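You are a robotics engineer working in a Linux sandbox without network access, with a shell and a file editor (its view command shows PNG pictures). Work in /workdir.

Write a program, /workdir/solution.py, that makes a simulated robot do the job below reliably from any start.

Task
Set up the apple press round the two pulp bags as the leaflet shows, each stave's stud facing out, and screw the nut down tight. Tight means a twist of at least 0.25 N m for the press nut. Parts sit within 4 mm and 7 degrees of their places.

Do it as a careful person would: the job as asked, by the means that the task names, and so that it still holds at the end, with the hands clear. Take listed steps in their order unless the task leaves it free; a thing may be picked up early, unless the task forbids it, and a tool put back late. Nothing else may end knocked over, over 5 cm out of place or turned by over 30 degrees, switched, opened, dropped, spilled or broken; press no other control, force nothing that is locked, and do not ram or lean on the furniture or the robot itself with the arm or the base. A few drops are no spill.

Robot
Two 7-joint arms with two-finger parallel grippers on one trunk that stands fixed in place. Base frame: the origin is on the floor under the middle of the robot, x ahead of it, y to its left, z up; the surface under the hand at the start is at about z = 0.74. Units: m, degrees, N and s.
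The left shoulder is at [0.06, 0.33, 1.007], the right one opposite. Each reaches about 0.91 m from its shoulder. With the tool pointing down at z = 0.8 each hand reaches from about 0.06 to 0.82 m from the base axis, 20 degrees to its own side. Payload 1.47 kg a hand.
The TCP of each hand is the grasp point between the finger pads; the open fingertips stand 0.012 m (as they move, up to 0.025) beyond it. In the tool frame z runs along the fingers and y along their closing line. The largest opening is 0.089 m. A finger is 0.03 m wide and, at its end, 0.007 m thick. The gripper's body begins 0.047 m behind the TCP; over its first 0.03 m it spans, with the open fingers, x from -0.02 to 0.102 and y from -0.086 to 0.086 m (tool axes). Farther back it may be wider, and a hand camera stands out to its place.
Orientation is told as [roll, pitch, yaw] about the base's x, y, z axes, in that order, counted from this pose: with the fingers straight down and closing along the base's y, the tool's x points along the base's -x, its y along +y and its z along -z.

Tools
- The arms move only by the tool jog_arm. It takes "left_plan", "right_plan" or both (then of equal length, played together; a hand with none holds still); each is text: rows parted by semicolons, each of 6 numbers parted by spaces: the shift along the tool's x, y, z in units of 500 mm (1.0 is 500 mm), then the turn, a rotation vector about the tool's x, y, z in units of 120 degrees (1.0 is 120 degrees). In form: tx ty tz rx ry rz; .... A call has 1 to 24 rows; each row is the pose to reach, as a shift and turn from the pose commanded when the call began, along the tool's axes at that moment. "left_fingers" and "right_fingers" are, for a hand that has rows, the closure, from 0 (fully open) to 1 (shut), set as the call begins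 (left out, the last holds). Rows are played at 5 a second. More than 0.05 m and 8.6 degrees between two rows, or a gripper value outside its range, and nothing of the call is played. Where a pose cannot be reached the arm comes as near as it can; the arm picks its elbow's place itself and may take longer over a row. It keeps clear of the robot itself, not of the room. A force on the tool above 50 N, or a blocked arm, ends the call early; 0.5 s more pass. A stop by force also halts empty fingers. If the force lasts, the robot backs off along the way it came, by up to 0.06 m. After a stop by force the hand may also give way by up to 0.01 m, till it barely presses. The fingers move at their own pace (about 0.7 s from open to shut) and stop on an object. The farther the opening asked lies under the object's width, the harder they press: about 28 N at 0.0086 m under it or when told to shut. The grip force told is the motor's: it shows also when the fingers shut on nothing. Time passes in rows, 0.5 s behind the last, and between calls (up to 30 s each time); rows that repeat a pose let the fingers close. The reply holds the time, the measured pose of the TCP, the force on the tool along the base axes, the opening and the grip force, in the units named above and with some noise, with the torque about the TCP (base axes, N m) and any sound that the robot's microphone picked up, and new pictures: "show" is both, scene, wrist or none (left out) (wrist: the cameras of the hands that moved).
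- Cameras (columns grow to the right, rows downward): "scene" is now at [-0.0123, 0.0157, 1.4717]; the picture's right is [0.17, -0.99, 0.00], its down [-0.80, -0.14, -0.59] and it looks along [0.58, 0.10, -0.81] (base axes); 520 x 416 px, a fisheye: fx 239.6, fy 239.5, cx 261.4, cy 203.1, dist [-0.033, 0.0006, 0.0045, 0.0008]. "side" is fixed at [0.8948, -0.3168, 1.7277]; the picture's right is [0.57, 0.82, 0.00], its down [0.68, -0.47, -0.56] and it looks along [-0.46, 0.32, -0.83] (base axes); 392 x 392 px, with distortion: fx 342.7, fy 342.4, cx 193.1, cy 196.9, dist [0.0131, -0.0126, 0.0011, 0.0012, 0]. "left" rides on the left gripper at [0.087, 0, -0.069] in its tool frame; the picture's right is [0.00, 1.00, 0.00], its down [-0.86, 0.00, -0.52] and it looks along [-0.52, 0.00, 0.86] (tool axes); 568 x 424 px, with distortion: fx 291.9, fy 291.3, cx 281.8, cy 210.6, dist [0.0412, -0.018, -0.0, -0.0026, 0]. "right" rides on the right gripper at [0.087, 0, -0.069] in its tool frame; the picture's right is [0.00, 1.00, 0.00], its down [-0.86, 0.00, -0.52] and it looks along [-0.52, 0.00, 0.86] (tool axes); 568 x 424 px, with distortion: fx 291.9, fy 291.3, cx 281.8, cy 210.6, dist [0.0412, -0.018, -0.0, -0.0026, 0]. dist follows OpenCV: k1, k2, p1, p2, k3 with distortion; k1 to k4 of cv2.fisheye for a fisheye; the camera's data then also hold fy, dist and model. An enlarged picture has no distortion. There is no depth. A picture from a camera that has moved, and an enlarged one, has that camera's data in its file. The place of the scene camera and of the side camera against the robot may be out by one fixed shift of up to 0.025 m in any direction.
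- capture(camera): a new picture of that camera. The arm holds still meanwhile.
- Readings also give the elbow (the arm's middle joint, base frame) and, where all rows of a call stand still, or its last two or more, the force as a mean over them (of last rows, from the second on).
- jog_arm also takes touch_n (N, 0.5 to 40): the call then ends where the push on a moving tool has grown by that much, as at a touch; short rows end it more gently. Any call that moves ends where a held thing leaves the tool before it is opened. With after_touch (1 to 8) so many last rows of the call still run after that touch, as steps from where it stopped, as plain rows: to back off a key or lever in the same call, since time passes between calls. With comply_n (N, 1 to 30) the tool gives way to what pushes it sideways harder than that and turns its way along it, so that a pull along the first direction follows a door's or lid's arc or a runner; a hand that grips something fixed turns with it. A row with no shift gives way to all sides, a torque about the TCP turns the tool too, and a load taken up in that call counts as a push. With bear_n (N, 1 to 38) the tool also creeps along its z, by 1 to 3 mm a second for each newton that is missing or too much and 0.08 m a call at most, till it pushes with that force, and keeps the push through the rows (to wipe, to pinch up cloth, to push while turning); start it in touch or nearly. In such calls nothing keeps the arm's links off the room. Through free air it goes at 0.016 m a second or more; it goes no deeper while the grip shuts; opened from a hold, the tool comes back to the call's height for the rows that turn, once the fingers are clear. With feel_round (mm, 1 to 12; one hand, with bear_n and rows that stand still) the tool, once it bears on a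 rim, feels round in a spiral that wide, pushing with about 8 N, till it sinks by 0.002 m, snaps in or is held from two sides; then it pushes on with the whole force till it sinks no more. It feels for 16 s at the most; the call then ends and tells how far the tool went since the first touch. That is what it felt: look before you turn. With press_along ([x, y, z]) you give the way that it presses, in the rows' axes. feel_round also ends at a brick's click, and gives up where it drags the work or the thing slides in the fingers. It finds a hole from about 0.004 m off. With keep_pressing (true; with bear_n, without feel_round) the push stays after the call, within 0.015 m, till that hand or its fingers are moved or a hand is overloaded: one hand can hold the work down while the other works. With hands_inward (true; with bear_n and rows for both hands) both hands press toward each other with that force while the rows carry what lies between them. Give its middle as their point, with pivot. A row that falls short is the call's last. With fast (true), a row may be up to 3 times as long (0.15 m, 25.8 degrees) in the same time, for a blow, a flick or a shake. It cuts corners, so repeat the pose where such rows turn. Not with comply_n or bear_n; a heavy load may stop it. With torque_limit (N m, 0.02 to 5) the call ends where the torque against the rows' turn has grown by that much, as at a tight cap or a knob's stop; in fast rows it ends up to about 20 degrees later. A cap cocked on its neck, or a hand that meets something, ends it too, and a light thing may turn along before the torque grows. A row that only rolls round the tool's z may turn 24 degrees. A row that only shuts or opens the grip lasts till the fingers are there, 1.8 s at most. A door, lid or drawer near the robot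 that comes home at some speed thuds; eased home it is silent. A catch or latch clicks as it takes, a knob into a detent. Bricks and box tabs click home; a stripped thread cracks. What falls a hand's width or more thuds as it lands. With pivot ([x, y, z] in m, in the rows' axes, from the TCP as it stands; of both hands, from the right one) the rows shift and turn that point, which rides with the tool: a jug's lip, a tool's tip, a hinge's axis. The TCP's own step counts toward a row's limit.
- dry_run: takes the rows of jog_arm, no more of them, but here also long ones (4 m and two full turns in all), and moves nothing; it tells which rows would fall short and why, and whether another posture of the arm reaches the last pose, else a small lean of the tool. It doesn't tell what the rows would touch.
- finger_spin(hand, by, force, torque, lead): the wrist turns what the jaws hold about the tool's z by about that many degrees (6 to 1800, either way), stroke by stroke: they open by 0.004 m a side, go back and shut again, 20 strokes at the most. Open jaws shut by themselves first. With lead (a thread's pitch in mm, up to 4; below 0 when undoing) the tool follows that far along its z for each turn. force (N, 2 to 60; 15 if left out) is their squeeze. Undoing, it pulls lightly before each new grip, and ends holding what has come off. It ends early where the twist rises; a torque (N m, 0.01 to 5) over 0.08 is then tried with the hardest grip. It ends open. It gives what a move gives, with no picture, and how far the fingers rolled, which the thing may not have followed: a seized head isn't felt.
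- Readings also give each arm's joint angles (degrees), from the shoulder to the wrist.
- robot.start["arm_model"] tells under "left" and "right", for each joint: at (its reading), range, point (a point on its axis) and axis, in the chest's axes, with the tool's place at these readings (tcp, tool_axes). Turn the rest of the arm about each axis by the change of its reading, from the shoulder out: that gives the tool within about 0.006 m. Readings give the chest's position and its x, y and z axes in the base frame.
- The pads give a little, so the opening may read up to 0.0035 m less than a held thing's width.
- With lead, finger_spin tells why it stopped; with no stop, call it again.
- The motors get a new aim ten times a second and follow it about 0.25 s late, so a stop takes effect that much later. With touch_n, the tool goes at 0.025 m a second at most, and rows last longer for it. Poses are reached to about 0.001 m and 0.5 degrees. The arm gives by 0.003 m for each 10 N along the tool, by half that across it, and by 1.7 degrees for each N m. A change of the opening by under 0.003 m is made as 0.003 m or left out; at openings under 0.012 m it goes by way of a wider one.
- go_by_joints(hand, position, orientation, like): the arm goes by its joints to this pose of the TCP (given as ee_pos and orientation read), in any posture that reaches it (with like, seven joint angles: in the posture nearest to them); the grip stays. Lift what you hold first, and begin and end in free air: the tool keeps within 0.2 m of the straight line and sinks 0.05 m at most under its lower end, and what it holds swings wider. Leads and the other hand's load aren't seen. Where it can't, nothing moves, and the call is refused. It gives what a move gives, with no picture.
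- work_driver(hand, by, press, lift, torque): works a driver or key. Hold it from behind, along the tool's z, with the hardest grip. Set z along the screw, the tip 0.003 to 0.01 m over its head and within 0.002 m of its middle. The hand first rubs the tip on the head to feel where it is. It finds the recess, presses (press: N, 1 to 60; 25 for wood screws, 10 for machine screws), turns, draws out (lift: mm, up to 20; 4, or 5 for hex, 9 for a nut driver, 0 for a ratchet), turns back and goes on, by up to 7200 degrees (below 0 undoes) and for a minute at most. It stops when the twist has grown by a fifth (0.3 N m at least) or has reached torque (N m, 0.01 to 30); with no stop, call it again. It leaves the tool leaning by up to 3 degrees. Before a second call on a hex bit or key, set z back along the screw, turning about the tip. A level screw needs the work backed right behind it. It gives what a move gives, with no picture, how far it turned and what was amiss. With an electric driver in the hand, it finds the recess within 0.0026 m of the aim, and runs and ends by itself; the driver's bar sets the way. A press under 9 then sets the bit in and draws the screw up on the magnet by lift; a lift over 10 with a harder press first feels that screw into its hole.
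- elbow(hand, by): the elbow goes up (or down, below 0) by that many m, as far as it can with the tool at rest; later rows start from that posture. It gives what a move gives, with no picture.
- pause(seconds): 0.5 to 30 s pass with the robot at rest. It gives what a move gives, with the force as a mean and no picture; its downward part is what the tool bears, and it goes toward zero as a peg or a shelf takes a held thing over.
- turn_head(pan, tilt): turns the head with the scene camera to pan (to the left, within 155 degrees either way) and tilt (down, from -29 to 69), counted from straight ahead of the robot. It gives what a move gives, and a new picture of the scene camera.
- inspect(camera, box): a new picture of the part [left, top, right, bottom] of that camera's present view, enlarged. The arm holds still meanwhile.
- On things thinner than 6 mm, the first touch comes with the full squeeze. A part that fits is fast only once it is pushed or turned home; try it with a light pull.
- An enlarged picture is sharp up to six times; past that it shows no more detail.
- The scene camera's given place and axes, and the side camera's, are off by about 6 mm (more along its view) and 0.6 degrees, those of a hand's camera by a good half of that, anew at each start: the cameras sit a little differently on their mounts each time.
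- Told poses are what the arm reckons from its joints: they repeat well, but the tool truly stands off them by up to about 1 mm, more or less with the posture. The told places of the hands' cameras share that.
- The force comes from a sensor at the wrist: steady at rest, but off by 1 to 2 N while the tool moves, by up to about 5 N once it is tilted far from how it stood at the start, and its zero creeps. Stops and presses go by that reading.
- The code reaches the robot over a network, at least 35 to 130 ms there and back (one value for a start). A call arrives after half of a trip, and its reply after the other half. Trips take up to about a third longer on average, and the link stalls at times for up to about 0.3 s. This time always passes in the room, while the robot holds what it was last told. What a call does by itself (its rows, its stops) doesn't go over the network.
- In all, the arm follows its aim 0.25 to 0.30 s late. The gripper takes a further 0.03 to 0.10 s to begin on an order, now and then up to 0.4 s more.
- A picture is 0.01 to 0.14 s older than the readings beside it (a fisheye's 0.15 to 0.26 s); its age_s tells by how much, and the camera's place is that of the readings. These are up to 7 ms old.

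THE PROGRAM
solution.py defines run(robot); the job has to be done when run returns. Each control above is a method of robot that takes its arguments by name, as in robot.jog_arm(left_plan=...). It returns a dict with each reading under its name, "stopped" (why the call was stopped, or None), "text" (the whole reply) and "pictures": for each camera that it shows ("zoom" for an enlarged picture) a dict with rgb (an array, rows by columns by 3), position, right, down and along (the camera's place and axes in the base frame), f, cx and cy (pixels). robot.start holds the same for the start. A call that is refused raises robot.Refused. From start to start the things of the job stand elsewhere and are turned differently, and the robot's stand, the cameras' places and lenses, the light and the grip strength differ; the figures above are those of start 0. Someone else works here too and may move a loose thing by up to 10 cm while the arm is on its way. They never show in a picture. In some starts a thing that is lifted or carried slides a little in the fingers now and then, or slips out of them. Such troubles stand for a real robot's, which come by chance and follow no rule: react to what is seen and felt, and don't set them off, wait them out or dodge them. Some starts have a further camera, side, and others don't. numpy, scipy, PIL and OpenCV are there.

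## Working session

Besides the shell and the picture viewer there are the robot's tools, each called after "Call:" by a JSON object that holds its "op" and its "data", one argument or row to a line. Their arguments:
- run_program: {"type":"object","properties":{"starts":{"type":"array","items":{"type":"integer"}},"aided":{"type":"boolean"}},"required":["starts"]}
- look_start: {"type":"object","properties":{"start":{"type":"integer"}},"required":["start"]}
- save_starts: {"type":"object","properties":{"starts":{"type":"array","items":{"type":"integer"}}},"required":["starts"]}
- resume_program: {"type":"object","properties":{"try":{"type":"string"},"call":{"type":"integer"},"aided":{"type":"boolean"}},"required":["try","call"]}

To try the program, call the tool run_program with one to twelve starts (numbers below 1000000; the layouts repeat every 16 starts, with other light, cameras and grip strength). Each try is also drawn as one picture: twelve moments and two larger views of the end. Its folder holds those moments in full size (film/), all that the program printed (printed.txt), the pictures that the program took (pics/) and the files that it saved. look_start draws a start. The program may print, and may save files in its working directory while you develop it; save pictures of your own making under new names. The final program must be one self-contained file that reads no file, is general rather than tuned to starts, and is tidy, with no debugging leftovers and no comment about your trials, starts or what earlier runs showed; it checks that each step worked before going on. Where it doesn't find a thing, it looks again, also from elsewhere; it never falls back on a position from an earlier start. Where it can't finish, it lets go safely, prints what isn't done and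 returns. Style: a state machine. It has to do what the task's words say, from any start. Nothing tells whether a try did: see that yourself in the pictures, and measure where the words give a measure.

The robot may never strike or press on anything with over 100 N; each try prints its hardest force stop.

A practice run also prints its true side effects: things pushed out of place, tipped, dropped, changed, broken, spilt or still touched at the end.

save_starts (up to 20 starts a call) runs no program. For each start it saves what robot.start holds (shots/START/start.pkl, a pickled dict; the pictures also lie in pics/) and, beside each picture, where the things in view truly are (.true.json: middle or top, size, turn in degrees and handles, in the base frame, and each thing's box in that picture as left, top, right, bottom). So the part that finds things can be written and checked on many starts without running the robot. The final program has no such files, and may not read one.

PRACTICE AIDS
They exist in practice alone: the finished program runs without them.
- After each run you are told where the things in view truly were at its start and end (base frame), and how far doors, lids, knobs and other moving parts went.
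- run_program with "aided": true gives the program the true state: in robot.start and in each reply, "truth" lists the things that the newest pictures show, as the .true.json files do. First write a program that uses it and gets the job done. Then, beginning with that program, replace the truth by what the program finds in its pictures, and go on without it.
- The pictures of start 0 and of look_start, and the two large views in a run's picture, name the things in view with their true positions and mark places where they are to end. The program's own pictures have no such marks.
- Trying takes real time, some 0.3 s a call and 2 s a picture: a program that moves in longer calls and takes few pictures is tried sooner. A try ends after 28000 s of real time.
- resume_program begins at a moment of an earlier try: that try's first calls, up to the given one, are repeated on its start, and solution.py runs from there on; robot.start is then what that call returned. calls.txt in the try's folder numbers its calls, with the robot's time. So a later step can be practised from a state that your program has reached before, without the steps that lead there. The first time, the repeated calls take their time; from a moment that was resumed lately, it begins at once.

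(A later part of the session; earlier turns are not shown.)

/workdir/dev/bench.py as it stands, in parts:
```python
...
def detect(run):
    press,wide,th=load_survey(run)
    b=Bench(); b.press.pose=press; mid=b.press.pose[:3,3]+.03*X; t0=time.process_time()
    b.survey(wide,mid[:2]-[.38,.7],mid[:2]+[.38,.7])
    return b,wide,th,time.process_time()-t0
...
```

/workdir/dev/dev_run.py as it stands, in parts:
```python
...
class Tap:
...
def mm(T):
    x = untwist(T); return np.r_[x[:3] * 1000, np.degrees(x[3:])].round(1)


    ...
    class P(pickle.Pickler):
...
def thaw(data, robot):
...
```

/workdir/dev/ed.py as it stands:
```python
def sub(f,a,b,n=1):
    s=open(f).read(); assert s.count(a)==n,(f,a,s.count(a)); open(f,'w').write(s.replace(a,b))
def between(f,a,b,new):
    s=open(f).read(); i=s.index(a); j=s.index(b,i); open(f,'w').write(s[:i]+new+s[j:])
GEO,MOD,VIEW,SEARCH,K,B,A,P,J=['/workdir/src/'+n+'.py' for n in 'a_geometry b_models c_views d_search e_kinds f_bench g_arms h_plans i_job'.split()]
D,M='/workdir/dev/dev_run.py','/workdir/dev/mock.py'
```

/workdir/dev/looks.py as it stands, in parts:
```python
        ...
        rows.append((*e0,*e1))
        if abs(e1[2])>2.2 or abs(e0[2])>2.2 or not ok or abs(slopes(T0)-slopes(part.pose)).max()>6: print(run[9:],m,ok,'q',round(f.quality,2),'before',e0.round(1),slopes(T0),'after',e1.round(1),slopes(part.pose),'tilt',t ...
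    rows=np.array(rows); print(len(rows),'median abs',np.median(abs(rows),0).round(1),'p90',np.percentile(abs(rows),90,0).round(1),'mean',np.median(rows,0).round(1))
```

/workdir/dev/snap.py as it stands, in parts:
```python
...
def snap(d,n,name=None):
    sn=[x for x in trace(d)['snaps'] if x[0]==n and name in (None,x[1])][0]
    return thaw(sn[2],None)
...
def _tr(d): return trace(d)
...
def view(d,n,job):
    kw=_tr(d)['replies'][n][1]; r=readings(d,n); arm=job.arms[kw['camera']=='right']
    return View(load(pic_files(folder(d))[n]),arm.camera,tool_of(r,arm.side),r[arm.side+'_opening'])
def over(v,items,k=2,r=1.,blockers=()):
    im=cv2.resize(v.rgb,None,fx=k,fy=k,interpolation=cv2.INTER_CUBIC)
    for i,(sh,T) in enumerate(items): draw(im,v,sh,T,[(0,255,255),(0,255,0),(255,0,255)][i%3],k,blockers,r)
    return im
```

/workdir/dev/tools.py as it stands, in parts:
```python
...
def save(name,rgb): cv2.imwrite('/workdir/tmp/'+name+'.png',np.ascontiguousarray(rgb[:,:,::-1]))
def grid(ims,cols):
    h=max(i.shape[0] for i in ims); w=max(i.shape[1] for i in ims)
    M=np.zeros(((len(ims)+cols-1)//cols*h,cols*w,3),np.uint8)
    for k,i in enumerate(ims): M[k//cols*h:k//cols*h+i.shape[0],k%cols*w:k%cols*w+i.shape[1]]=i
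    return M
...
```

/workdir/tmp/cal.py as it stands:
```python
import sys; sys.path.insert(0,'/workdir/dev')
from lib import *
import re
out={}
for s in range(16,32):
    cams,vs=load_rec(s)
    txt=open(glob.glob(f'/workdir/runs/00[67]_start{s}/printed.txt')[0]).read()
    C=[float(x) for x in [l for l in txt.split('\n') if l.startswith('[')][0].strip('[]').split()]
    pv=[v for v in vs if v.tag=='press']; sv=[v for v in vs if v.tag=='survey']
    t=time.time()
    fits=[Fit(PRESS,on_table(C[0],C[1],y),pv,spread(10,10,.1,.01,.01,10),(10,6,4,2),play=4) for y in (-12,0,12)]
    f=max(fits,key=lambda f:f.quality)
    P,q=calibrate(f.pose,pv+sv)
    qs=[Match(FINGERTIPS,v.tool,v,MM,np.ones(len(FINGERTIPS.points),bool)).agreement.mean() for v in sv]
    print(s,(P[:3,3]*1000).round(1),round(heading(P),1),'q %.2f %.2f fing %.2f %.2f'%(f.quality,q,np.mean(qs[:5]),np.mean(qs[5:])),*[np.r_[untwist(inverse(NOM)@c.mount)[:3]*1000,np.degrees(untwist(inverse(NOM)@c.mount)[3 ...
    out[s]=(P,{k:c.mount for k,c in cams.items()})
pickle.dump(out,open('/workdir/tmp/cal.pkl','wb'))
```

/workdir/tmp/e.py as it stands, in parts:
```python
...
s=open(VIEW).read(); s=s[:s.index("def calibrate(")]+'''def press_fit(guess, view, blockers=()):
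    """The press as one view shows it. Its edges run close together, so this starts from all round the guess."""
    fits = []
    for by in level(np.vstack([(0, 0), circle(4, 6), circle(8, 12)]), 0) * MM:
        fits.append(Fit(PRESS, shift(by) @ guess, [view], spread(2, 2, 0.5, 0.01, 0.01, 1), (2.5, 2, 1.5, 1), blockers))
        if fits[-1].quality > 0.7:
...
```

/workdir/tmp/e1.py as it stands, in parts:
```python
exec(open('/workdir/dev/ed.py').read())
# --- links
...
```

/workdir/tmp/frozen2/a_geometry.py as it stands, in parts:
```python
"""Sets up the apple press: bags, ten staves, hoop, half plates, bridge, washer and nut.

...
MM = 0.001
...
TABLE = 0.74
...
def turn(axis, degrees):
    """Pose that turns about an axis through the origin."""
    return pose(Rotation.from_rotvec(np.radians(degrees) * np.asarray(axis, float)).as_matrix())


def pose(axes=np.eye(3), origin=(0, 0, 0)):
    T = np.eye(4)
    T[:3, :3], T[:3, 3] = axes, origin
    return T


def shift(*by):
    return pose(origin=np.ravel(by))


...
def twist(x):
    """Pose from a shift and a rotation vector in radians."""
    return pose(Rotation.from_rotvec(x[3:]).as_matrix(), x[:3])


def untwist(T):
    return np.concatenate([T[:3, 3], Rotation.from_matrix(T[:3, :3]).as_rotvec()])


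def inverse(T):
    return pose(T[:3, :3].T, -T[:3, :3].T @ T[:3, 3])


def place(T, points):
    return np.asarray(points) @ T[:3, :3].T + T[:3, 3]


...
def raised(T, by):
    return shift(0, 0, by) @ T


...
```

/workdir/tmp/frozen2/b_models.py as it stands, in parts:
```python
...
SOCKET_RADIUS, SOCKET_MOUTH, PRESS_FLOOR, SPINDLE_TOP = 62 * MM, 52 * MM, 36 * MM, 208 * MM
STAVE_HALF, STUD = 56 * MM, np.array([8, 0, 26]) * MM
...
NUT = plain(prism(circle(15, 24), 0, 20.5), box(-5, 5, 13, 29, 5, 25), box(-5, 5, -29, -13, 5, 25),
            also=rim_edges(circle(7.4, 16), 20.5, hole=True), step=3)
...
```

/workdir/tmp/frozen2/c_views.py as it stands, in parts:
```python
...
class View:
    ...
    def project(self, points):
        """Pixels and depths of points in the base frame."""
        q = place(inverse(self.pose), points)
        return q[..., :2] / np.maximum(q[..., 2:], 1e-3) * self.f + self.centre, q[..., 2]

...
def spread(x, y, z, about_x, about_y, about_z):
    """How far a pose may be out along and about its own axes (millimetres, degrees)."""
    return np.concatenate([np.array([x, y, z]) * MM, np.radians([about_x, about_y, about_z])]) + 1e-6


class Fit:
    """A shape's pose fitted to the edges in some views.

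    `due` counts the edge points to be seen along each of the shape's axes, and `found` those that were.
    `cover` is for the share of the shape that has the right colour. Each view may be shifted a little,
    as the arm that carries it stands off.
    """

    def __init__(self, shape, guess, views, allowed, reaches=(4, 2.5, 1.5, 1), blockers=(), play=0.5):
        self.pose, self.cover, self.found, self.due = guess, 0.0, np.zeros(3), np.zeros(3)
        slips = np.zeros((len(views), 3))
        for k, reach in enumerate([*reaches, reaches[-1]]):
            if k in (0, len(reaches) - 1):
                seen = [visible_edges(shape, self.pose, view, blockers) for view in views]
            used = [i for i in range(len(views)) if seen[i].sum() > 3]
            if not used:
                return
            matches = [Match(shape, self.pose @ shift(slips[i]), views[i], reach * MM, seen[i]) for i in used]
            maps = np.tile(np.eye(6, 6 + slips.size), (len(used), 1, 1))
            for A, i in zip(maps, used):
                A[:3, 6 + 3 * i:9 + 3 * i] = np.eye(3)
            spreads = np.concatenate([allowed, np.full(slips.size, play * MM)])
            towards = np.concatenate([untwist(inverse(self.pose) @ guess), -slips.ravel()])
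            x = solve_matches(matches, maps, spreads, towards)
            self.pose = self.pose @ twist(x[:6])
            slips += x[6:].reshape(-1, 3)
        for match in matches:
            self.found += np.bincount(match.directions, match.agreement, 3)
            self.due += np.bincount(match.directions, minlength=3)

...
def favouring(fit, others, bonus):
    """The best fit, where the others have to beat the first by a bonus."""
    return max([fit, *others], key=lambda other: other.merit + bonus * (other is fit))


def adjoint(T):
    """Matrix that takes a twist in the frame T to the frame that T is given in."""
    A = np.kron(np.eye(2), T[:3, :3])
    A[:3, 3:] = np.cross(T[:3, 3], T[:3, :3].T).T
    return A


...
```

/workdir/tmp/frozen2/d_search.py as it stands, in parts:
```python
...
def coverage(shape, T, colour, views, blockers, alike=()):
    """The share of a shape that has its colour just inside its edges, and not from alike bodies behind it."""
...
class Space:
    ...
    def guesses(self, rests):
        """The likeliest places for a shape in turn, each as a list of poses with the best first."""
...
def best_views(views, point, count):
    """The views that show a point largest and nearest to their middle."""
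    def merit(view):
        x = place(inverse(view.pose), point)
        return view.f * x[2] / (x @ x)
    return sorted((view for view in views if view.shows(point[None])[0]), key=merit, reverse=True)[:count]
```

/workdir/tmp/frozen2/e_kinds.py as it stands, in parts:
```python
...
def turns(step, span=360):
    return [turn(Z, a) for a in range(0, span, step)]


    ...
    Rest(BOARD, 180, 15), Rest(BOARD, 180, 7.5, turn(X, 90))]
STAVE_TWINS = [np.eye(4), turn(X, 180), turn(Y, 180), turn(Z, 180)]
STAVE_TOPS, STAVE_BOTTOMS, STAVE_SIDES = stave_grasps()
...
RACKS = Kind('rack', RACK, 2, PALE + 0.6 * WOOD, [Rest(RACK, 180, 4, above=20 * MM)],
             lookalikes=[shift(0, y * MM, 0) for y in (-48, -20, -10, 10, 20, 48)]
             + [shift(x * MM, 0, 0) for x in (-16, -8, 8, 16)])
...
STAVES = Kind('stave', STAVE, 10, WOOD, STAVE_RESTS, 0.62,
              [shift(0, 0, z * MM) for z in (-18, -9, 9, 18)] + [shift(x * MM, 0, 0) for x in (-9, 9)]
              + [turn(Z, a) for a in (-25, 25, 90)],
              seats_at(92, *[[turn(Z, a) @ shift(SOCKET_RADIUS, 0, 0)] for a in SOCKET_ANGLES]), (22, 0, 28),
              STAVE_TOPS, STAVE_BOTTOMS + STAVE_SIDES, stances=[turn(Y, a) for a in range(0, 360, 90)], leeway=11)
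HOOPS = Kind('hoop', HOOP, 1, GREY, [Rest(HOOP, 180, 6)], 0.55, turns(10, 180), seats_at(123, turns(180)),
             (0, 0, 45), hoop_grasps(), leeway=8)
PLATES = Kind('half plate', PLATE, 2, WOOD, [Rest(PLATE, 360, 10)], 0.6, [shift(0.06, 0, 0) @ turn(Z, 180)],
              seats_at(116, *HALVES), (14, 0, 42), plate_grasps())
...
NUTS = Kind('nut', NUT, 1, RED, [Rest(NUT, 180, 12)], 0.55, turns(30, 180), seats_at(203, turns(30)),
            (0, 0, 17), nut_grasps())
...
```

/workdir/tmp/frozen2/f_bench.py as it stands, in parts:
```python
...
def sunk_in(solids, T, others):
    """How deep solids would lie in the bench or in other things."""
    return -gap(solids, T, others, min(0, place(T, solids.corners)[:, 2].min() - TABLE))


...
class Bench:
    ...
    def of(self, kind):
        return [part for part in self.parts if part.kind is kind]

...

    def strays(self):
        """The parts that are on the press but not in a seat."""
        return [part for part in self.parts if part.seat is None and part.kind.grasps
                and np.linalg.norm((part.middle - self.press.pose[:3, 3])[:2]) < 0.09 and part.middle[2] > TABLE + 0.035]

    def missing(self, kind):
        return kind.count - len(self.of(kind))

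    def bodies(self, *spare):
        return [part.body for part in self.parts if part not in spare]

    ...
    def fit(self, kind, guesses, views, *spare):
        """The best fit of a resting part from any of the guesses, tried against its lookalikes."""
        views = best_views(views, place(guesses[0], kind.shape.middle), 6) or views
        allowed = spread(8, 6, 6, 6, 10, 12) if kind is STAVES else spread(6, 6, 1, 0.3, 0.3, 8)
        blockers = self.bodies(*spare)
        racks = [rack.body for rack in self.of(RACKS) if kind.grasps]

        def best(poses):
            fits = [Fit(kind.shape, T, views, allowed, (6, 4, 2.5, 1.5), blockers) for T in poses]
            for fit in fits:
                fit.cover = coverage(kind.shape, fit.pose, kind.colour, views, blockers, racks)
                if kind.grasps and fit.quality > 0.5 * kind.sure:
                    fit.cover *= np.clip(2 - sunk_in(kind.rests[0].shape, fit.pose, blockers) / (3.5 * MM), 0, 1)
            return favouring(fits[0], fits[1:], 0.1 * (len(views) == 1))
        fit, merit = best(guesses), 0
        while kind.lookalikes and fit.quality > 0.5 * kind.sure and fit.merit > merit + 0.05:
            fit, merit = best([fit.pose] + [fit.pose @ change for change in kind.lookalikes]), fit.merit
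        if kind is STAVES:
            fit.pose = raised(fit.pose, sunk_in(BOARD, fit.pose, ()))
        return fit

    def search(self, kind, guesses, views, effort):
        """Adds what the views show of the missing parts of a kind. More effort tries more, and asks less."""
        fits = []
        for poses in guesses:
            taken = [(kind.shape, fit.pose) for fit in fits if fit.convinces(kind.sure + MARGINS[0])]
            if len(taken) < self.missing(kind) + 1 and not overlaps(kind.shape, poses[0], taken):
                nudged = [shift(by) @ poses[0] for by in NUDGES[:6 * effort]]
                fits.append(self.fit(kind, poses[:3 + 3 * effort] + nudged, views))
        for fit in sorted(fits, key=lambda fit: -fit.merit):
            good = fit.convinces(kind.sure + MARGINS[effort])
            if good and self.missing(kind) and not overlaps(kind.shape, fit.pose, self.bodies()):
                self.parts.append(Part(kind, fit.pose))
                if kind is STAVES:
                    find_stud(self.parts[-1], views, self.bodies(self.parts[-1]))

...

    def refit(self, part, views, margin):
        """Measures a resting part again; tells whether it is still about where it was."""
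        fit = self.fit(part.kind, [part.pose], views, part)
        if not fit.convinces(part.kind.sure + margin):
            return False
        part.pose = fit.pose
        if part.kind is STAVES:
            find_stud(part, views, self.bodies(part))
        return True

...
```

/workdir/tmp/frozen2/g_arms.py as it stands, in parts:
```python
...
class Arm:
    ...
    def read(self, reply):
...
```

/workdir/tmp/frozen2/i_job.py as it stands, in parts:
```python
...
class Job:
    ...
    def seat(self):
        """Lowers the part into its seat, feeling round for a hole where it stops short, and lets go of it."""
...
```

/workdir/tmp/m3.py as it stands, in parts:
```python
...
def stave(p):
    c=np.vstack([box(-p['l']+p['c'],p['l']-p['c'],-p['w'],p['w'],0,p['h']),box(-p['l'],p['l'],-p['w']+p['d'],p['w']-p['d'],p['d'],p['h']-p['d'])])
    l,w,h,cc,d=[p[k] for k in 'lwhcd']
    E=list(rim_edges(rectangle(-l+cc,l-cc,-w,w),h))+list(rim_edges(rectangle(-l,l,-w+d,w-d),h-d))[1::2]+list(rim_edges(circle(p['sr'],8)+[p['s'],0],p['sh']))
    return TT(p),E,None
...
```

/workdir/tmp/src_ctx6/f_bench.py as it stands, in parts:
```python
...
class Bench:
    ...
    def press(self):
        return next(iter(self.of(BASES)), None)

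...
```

```bash
cd /workdir; cat > tmp/e2.py <<'EOF'
exec(open('/workdir/dev/ed.py').read())
sub(VIEW,'''    `cover` is for the share of the shape that has the right colour. Each view may be shifted a little,
    as the arm that carries it stands off.
    """

    def __init__(self, shape, guess, views, allowed, reaches=(4, 2.5, 1.5, 1), blockers=(), play=0.5):
        self.pose, self.cover, self.found, self.due = guess, 0.0, np.zeros(3), np.zeros(3)
        slips = np.zeros((len(views), 3))
''','''    `cover` is for the share of the shape that has the right colour. The `allowed` spread is along the
    shape's own axes, or else along the bench's. Each view may be shifted by some `play`, as its arm stands off.
    """

    def __init__(self, shape, guess, views, allowed, reaches=(4, 2.5, 1.5, 1), blockers=(), play=0.5, own=True):
        self.pose, self.cover, self.found, self.due = guess, 0.0, np.zeros(3), np.zeros(3)
        slips, axes = np.zeros((len(views), 3)), adjoint(np.eye(4) if own else pose(guess[:3, :3].T))
''')
sub(VIEW,"maps = np.tile(np.eye(6, 6 + slips.size), (len(used), 1, 1))","maps = np.tile(axes @ np.eye(6, 6 + slips.size), (len(used), 1, 1))")
sub(VIEW,"towards = np.concatenate([untwist(inverse(self.pose) @ guess), -slips.ravel()])","towards = np.concatenate([untwist(inverse(self.pose) @ guess) @ axes, -slips.ravel()])")
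sub(VIEW,"self.pose = self.pose @ twist(x[:6])","self.pose = self.pose @ twist(axes @ x[:6])")
between(B,'''        """The best fit of a resting part from any''',"    def search(self",'''        """The best fit of a resting part from any of the guesses, tried against its lookalikes.

        Height and tilt are fitted only where they are open, and from more than one view.
        """
        middle = place(guesses[0], kind.shape.middle)
        views = best_views(views, middle, 6) or views
        free = len(views) > 1 and (kind is STAVES or bool(kind.grasps) and self.is_on_press(middle))
        allowed = spread(8, 6, 6, 6, 10, 12) if free else spread(6, 6, 1, 0.3, 0.3, 8)
        lookalikes, blockers = [*kind.lookalikes, *(STAVE_ROLLS if free and kind is STAVES else ())], self.bodies(*spare)
        racks = [rack.body for rack in self.of(RACKS) if kind.grasps]

        def best(poses):
            fits = [Fit(kind.shape, T, views, allowed, (6, 4, 2.5, 1.5), blockers, own=free) for T in poses]
            for fit in fits:
                fit.cover = coverage(kind.shape, fit.pose, kind.colour, views, blockers, racks)
                if kind.grasps and fit.quality > 0.5 * kind.sure:
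                    fit.cover *= np.clip(2 - sunk_in(kind.rests[0].shape, fit.pose, blockers) / (3.5 * MM), 0, 1)
            return favouring(fits[0], fits[1:], 0.05 * (len(views) == 1))
        fit, merit = best(guesses), 0
        while lookalikes and fit.quality > 0.5 * kind.sure and fit.merit > merit + 0.05:
            fit, merit = best([fit.pose] + [fit.pose @ change for change in lookalikes]), fit.merit
        if kind is STAVES:
            fit.pose = raised(fit.pose, sunk_in(BOARD, fit.pose, ()))
        return fit

''')
between(B,"    def strays(self):","    def missing(self",'''    def seated(self, kind):
        return [part for part in self.of(kind) if part.seat is not None]

    def is_on_press(self, point):
        return np.linalg.norm((point - self.press.pose[:3, 3])[:2]) < 0.1 and point[2] > TABLE + PRESS_FLOOR

    def strays(self):
        """The parts that are on the press but not in a seat."""
        return [part for part in self.parts if part.seat is None and part.kind.grasps and self.is_on_press(part.middle)]

''')
sub(B,"    def refit(self, part, views, margin):",'''    def lean(self, stave, views):
        """How far the top of a seated stave stands out beyond its place."""
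        foot = shift(0, 0, -STAVE_HALF)
        fits = [Fit(STAVE, stave.pose @ foot @ turn(Y, angle) @ inverse(foot), views, spread(1, 1, 0.5, 0.5, 1, 1),
                    (2.5, 1.5, 1), self.bodies(stave)) for angle in (0, -3, -5, 3, 5)]
        return place(inverse(stave.pose) @ favouring(fits[0], fits[1:], 0.08).pose, STAVE_HALF * Z)[0]

    def refit(self, part, views, margin):''')
sub(K,"""              [shift(0, 0, z * MM) for z in (-18, -9, 9, 18)] + [shift(x * MM, 0, 0) for x in (-9, 9)]
              + [turn(Z, a) for a in (-25, 25, 90)],
""","""              [shift(0, 0, z * MM) for z in (-18, -9, 9, 18)],
""")
sub(K,"STAVE_TWINS = [","STAVE_ROLLS = [shift(x * MM, 0, 0) for x in (-9, 9)] + [turn(Z, a) for a in (-25, 25, 90)]\nSTAVE_TWINS = [")
EOF
python3 tmp/e2.py; sed -i 's/if abs(e1\[2\])>2.2 or abs(e0\[2\])>2.2 or not ok/if f.quality<.7 or np.linalg.norm(e1)>3 or not ok/' dev/looks.py; python3 dev/looks.py $(cat tmp/runs.txt)
cat > tmp/t2.py <<'EOF'
exec(open('/workdir/dev/snap.py').read())
for run in sys.argv[1:]:
    tr=_tr(run); R=tr['replies']; S=tr['snaps']
    for (n,name,data),(m,nxt,d2) in zip(S,S[1:]):
        if name not in('line_up','verify','survey'): continue
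        job=thaw(d2,None); j0=thaw(data,None)
        if len(job.bench.seated(STAVES))<10 or (name!='survey' and j0.plan.part.kind is not HOOPS) or job.bench.seated(PLATES): continue
        vs=[view(run,k,job) for k in range(n+1,m+1) if R[k][0]=='inspect']
        if len(vs)<2: continue
        print(run[9:],n,name,len(vs),np.array([job.bench.lean(s,vs)*1000 for s in sorted(job.bench.seated(STAVES),key=lambda s:s.seat)]).round())
EOF
python3 tmp/t2.py $(cat tmp/runs.txt)
```

```text
211 376 False q 0.48 before [ 2.4 -0.8 -3. ] [3. 1.] after [ 2.4 -0.8 -3. ] [3. 1.] tilt 90
212 194 True q 0.82 before [0.7 0.2 4.8] [1. 4.] after [0.5 0.6 3.6] [1. 4.] tilt 85
217 320 True q 0.82 before [-1.2  1.1  1.4] [2. 5.] after [-1.2  1.8  2.2] [2. 5.] tilt 85
219 340 True q 0.88 before [-0.9 -0.9  1.9] [2. 5.] after [-1.3 -2.6  1.2] [2. 5.] tilt 85
220 79 False q 0.32 before [-2.4 -2.9 -0.2] [ 3. 79.] after [-2.4 -2.9 -0.2] [ 3. 79.] tilt 7
220 329 True q 0.74 before [-0.1  0.5  8.1] [11.  1.] after [0.3 1.9 7.6] [11.  1.] tilt 90
223 191 True q 0.76 before [-0.1 -0.3  4.1] [3. 7.] after [-0.4 -0.8  4.1] [3. 7.] tilt 83
223 307 True q 0.75 before [-1.4 -2.1  5.7] [12.  2.] after [-0.2 -1.9  6.2] [12.  2.] tilt 90
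230 141 True q 0.9 before [1.  0.5 1.3] [1. 5.] after [ 1.7 -1.2  2.2] [1. 5.] tilt 85
178 median abs [0.5 0.4 0.6 0.4 0.5 0.9] p90 [1.1 1.2 1.6 1.2 1.3 1.7] mean [0.2 0.2 0.6 0.2 0.  0.9]
208 357 line_up 2 [ 0.  0.  0.  0.  0. -0.  0.  1.  1.  1.]
210 404 line_up 2 [0. 0. 0. 0. 0. 0. 0. 1. 1. 1.]
211 447 line_up 2 [ 1.  1.  1.  1.  0.  0. -0. -0. -0. -0.]
212 446 line_up 2 [0. 0. 0. 0. 1. 0. 1. 1. 5. 0.]
214 389 line_up 2 [ 1.  1.  1.  1.  0. -0.  0. -0. -0.  0.]
214 415 line_up 2 [ 1.  1.  1.  1.  1.  0. -0. -0. -0. -6.]
215 383 line_up 2 [ 1.  1.  1.  0.  0. -0.  0.  0.  0.  1.]
209 361 line_up 2 [ 1. -0. -0. -0. -0. -0.  1.  1.  1.  1.]
216 407 line_up 2 [ 1.  1.  0.  0. -0.  0.  0. -6.  0.  1.]
217 355 line_up 2 [-5. -0. -0.  0. -0. -0.  0.  1.  1.  1.]
218 430 line_up 2 [ 1.  0.  0.  0.  0.  0.  0. -9.  1.  0.]
219 416 line_up 2 [ 0.  1.  6.  1.  5.  1.  1.  1.  0. -9.]
220 386 line_up 2 [0. 0. 1. 1. 1. 0. 0. 0. 0. 0.]
221 347 line_up 2 [ 0.  1.  1.  1.  0.  1.  0.  0.  0. -0.]
223 407 line_up 2 [  0.   1.   1.   1.   0.  -0. -10. -10.  -9.  -6.]
223 428 verify 3 [  0.  -0.  -1.  -1.   1. -11.  -9.  -9.  -8.   2.]
226 373 line_up 2 [ 0.  0.  0.  0.  0. -0.  0.  1.  1.  1.]
230 360 line_up 2 [1. 0. 0. 0. 0. 0. 1. 1. 1. 1.]
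```

```bash
cd /workdir; cat runs/03[34]*/log.txt | grep "   seated" | sed 's/half plate/plate/' | awk '{print $2, $5}' | sort -k1,1 -k2,2n | awk '{a[$1]=a[$1]" "$2; n[$1]++} END{for(k in a){split(a[k],v," "); print k, n[k], v[1],v[2],v[3],v[4],v[5], "med", v[int(n[k]/2)]}}'; cat runs/03[34]*/log.txt | grep "   refit" | grep True | sed 's/half plate/plate/' | awk '{print $2, $5}' | sort -k1,1 -k2,2n | awk '{a[$1]=a[$1]" "$2; n[$1]++} END{for(k in a){split(a[k],v," "); print "refit",k, n[k], v[1],v[2],v[3],v[4],v[5], "med", v[int(n[k]/2)]}}'; grep -h "nut at [0-9]" runs/03[34]*/log.txt | tr '\n' ';'
cat > tmp/t3.py <<'EOF'
exec(open('/workdir/dev/bench.py').read().split("if __name__")[0])
import resource
def note(*a): pass
print('start',resource.getrusage(0).ru_maxrss//1024)
b,wide,th,cpu=detect('034_start216'); print('peak',resource.getrusage(0).ru_maxrss//1024,cpu)
EOF
python3 tmp/t3.py; cat dev/cal.py | head -12
```

```text
bag 32 0.551 0.577 0.583 0.583 0.588 med 0.621
washer 15 0.716 0.736 0.75 0.757 0.757 med 0.767
plate 32 0.726 0.757 0.761 0.766 0.772 med 0.807
hoop 17 0.329 0.558 0.71 0.799 0.8 med 0.816
bridge 16 0.869 0.891 0.894 0.896 0.897 med 0.908
stave 161 0.519 0.588 0.594 0.601 0.625 med 0.851
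refit bag 36 0.554 0.566 0.568 0.569 0.573 med 0.594
refit washer 18 0.712 0.722 0.724 0.725 0.728 med 0.733
refit nut 18 0.672 0.696 0.699 0.706 0.719 med 0.728
refit plate 35 0.756 0.756 0.757 0.762 0.767 med 0.806
refit hoop 17 0.876 0.884 0.885 0.886 0.892 med 0.897
refit bridge 16 0.913 0.918 0.92 0.921 0.924 med 0.926
refit stave 178 0.757 0.76 0.761 0.782 0.83 med 0.899
   nut at 189.118 [np.float64(0.3), np.float64(0.32), np.float64(0.2)];   nut at 189.817 [np.float64(0.38), np.float64(0.21), np.float64(0.18)];   nut at 189.608 [np.float64(0.41), np.float64(0.42), np.float64(0.25)];   nut at 188.388 [np.float64(0.39), np.float64(0.4), np.float64(0.29)];   nut at 191.588 [np.float64(0.44), np.float64(0.43), np.float64(0.27)];   nut at 189.141 0.571;   nut at 188.433 0.509;   nut at 190.75 0.544;   nut at 189.52 0.544;   nut at 197.63 0.49;   nut at 191.329 0.53;   nut at 190.124 0.549;   nut at 189.415 0.547;   nut at 190.383 0.558;   nut at 192.098 0.584;start 116
peak 436 29.874935309
exec(open('/workdir/dev/snap.py').read())
def load_cal(run):
    tr=_tr(run); R=tr['replies']
    n1=[x for x in tr['snaps'] if x[1]=='choose'][0][0]; sn=[x for x in tr['snaps'] if x[1]=='calibrate' and x[0]<n1][-1]
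    job=thaw(sn[2],None)
    vs=[view(run,n,job) for n in range(sn[0]+1,n1+1) if R[n][0]=='inspect']+[view(run,n,job) for n in range(sn[0]+1,n1+1) if R[n][0]=='capture']
    return job,vs
```

```bash
cd /workdir; cat > tmp/t4.py <<'EOF'
exec(open('/workdir/dev/snap.py').read())
run='034_start219'; job=snap(run,626,'look'); P=job.bench.press.pose; nut=job.bench.of(NUTS)[0]
vs=[view(run,n,job) for n in (616,629,698,709,622,624,626)]
fs=[Fit(NUT,P@shift(0,0,.189)@T,vs,spread(2,2,3,1,1,10),blockers=job.bench.bodies(nut)) for T in turns(20,180)]
f=max(fs,key=lambda f:f.quality); print(f.quality,mm(inverse(P)@f.pose))
ims=[]
for v in vs[:3]:
    im=over(v,[(NUT,f.pose)],k=3,r=1.5); c=(v.project(place(f.pose,NUT.middle))[0]*3).astype(int); im=cv2.copyMakeBorder(im,400,400,400,400,0); ims.append(im[c[1]:c[1]+800,c[0]+100:c[0]+700])
save('a',grid(ims,3))
EOF
python3 tmp/t4.py
```

```text
0.6566170533275616 [  1.2  -0.1 191.2   0.3   0.1  45. ]
```

View /workdir/tmp/a.png

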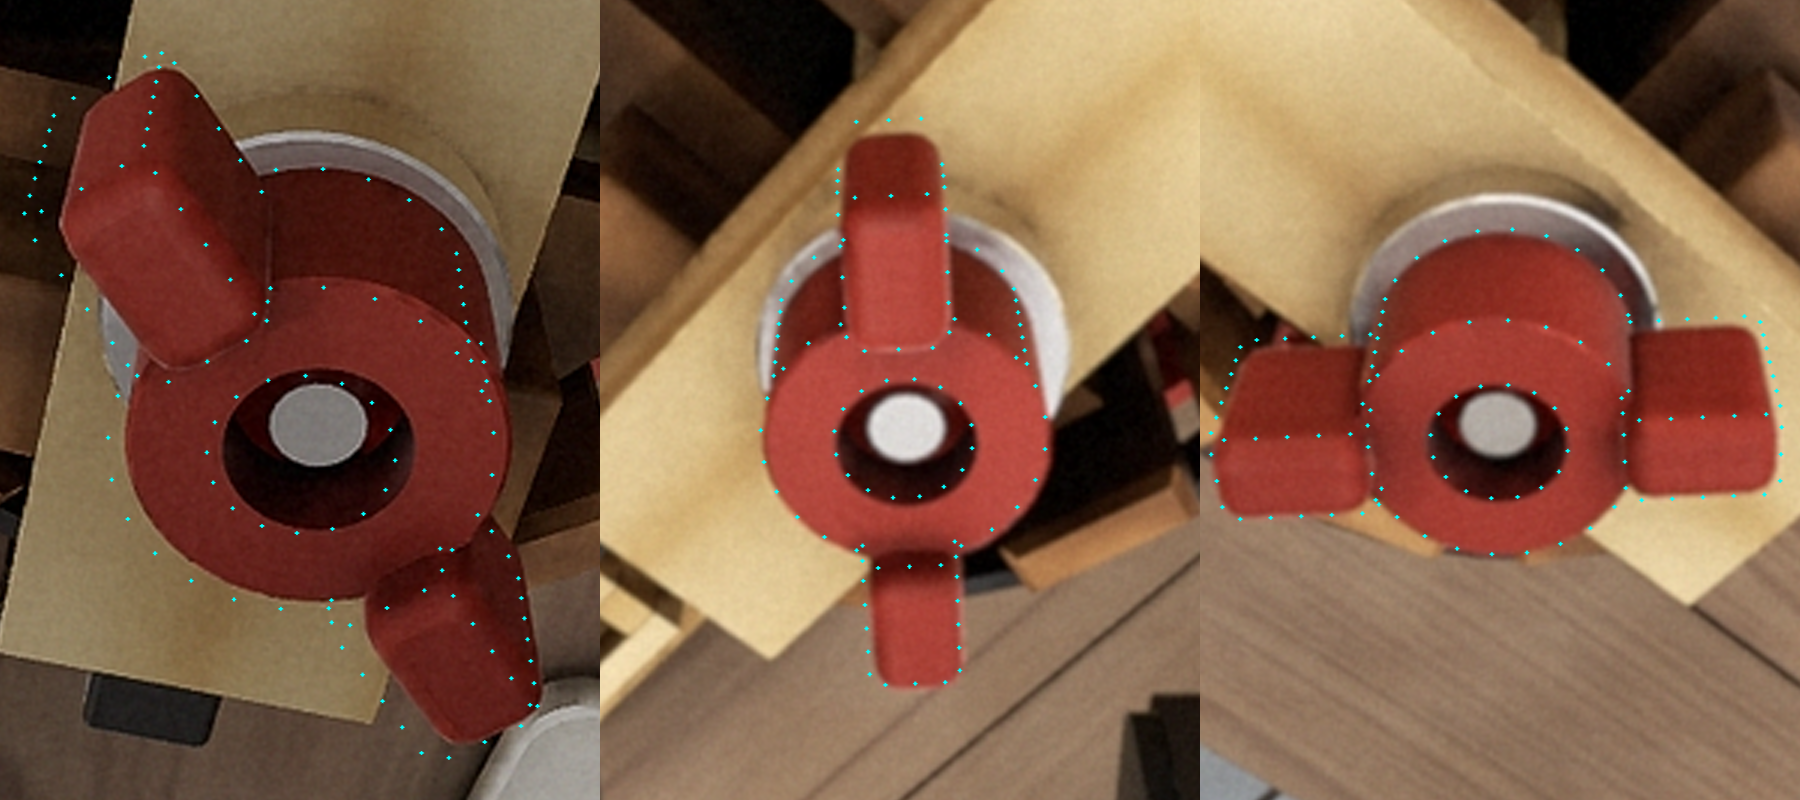

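```bash
cd /workdir; wc -l src/*.py; cat dev/ed.py; cat src/a_geometry.py
```

```text
   214 src/a_geometry.py
   136 src/b_models.py
   253 src/c_views.py
   145 src/d_search.py
   137 src/e_kinds.py
   227 src/f_bench.py
   483 src/g_arms.py
   246 src/h_plans.py
   486 src/i_job.py
     4 src/z_run.py
  2331 total
def sub(f,a,b,n=1):
    s=open(f).read(); assert s.count(a)==n,(f,a,s.count(a)); open(f,'w').write(s.replace(a,b))
def between(f,a,b,new):
    s=open(f).read(); i=s.index(a); j=s.index(b,i); open(f,'w').write(s[:i]+new+s[j:])
GEO,MOD,VIEW,SEARCH,K,B,A,P,J=['/workdir/src/'+n+'.py' for n in 'a_geometry b_models c_views d_search e_kinds f_bench g_arms h_plans i_job'.split()]
D,M='/workdir/dev/dev_run.py','/workdir/dev/mock.py'
"""Sets up the apple press: bags, ten staves, hoop, half plates, bridge, washer and nut.

Parts are found by colour in the hand cameras' pictures and measured by fitting the edges of their
models. Lying staves are passed from hand to hand to stand them up. Lengths are in metres, angles
in degrees unless named otherwise, and poses are 4 x 4 matrices in the base frame.
"""
import collections
import contextlib
import enum
import functools
import itertools

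import cv2
import numpy as np
from scipy import ndimage
from scipy.spatial import ConvexHull
from scipy.spatial.transform import Rotation
from scipy.stats import qmc

MM = 0.001
X, Y, Z = np.eye(3)
TABLE = 0.74


# ---------------------------------------------------------------- poses

def turn(axis, degrees):
    """Pose that turns about an axis through the origin."""
    return pose(Rotation.from_rotvec(np.radians(degrees) * np.asarray(axis, float)).as_matrix())


def pose(axes=np.eye(3), origin=(0, 0, 0)):
    T = np.eye(4)
    T[:3, :3], T[:3, 3] = axes, origin
    return T


def shift(*by):
    return pose(origin=np.ravel(by))


def frame(origin, y, z):
    """Pose with the given z axis and a y axis as near to y as can be."""
    z = unit(z)
    x = unit(np.cross(y, z))
    return pose(np.column_stack([x, np.cross(z, x), z]), origin)


def twist(x):
    """Pose from a shift and a rotation vector in radians."""
    return pose(Rotation.from_rotvec(x[3:]).as_matrix(), x[:3])


def untwist(T):
    return np.concatenate([T[:3, 3], Rotation.from_matrix(T[:3, :3]).as_rotvec()])


def inverse(T):
    return pose(T[:3, :3].T, -T[:3, :3].T @ T[:3, 3])


def place(T, points):
    return np.asarray(points) @ T[:3, :3].T + T[:3, 3]


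def unit(v):
    v = np.asarray(v, float)
    return v / np.maximum(np.linalg.norm(v, axis=-1, keepdims=True), 1e-12)


def apart(A, B):
    """Distance and angle between two poses."""
    x = untwist(inverse(A) @ B)
    return np.linalg.norm(x[:3]), np.degrees(np.linalg.norm(x[3:]))


def heading(T):
    return np.degrees(np.arctan2(T[1, 0], T[0, 0]))


def raised(T, by):
    return shift(0, 0, by) @ T


def backed(tool, by):
    return tool @ shift(0, 0, -by)


def on_table(x, y, yaw, height=0.0):
    return shift(x, y, TABLE + height) @ turn(Z, yaw)


# ---------------------------------------------------------------- shapes (given in millimetres)

def rectangle(x0, x1, y0, y1):
    return np.array([(x0, y0), (x1, y0), (x1, y1), (x0, y1)], float)


def circle(radius, corners=32, first=0.0):
    a = np.radians(first + np.arange(corners) * 360 / corners)
    return radius * np.column_stack([np.cos(a), np.sin(a)])


def level(outline, z):
    return np.column_stack([outline, np.full(len(outline), z)])


def prism(outline, z0, z1):
    return np.vstack([level(outline, z0), level(outline, z1)])


def box(x0, x1, y0, y1, z0, z1):
    return prism(rectangle(x0, x1, y0, y1), z0, z1)


def ring(inner, outer, z0, z1, pieces):
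    """A ring as convex pieces."""
    a, b = circle(inner, pieces), circle(outer, pieces)
    return [prism(np.array([a[k - 1], b[k - 1], b[k], a[k]]), z0, z1) for k in range(pieces)]


def spaced(a, b, step):
    """Points evenly spread inside a line."""
    n = max(1, round(np.linalg.norm(b - a) / step))
    return a + (np.arange(n)[:, None] + 0.5) / n * (b - a)


def hull_edges(corners):
    """The edges of a convex solid: both ends, and the normals of the two faces that meet."""
    hull = ConvexHull(corners)
    for i, (triangle, beside) in enumerate(zip(hull.simplices, hull.neighbors)):
        for k, j in enumerate(beside):
            n, m = hull.equations[i, :3], hull.equations[j, :3]
            if i < j and n @ m < 0.9999:
                yield corners[triangle[k - 1]], corners[triangle[k - 2]], n, m


def rim_edges(outline, z, hole=False):
    """The edges round a level top face, or round a hole in it."""
    corners = level(outline, z)
    for a, b in zip(corners, np.roll(corners, -1, 0)):
        yield a, b, Z, unit(np.cross(b - a, Z)) * (-1 if hole else 1)


class Solids:
    """A union of convex solids, held as their faces' planes."""

    def __init__(self, pieces):
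        self.pieces = [np.asarray(p) * MM for p in pieces]
        self.corners = np.vstack(self.pieces)
        self.low, self.high = self.corners.min(0), self.corners.max(0)
        self.middle = (self.low + self.high) / 2
        self.radius = np.linalg.norm(self.corners - self.middle, axis=1).max()
        planes = [np.unique(ConvexHull(p).equations.round(6) + 0.0, axis=0) for p in self.pieces]
        self.planes = np.vstack(planes)
        self.first = np.cumsum([0] + [len(p) for p in planes[:-1]])

    def distance(self, points):
        """How far points lie outside, at the least; below zero inside."""
        d = points @ self.planes[:, :3].T + self.planes[:, 3]
        return np.maximum.reduceat(d, self.first, axis=-1).min(-1)

    def hides(self, eye, points, shrink=0.4 * MM):
        """Which points the solids hide from the eye."""
        at_eye = self.planes[:, :3] @ eye + self.planes[:, 3] + shrink
        rate = (points - eye) @ self.planes[:, :3].T
        t = -at_eye / np.where(abs(rate) < 1e-12, 1e-12, rate)
        enter = np.maximum.reduceat(np.where(rate <= -1e-12, t, 0), self.first, axis=1)
        leave = np.minimum.reduceat(np.where(rate > -1e-12, t, 1), self.first, axis=1)
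        return (np.maximum(enter, 0) < np.minimum(leave, 1)).any(1)

    def skin(self):
        """Points on the solids' edges and corners."""
        lines = [spaced(a, b, 5 * MM) for p in self.pieces for a, b, _, _ in hull_edges(p)]
        return np.vstack([self.corners] + lines)

    def scatter(self, count, beyond=0.0):
        """Points spread evenly through the solids' bounding box."""
        return qmc.Halton(3, scramble=False).random(count) * (self.high - self.low + 2 * beyond) + self.low - beyond

    def core(self):
        """Some points inside the solids."""
        points = self.scatter(5000)
        return points[self.distance(points) < -0.5 * MM][:48]

    def nearest(self, points, within):
        """The least distance of any of the points, where it is under `within`."""
        near = ((points > self.low - within) & (points < self.high + within)).all(1)
        return min(within, self.distance(points[near]).min()) if near.any() else within


class Shape(Solids):
    """A part's solids, with points along the edges that a picture can show."""

    def __init__(self, pieces, edges, step=4.0):
        super().__init__(pieces)
        rows = [(p * MM, unit(b - a), n, m) for a, b, n, m in edges for p in spaced(a, b, step)]
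        self.points, self.tangents, self.normals, self.others = map(np.array, zip(*rows))
        self.sharp = (self.normals * self.others).sum(1) < 0.5


def gap(solids, T, others, within):
    """The room between solids at the pose T and other (solids, pose) pairs, up to `within`."""
    middle, back = place(T, solids.middle), inverse(T)
    for other, U in others:
        if np.linalg.norm(place(U, other.middle) - middle) < solids.radius + other.radius + within:
            across = back @ U
            corners = place(across, other.corners)
            if (corners.max(0) > solids.low - within).all() and (corners.min(0) < solids.high + within).all():
                within = solids.nearest(place(across, other.skin), within)
                within = other.nearest(place(inverse(across), solids.skin), within)
    return within
```

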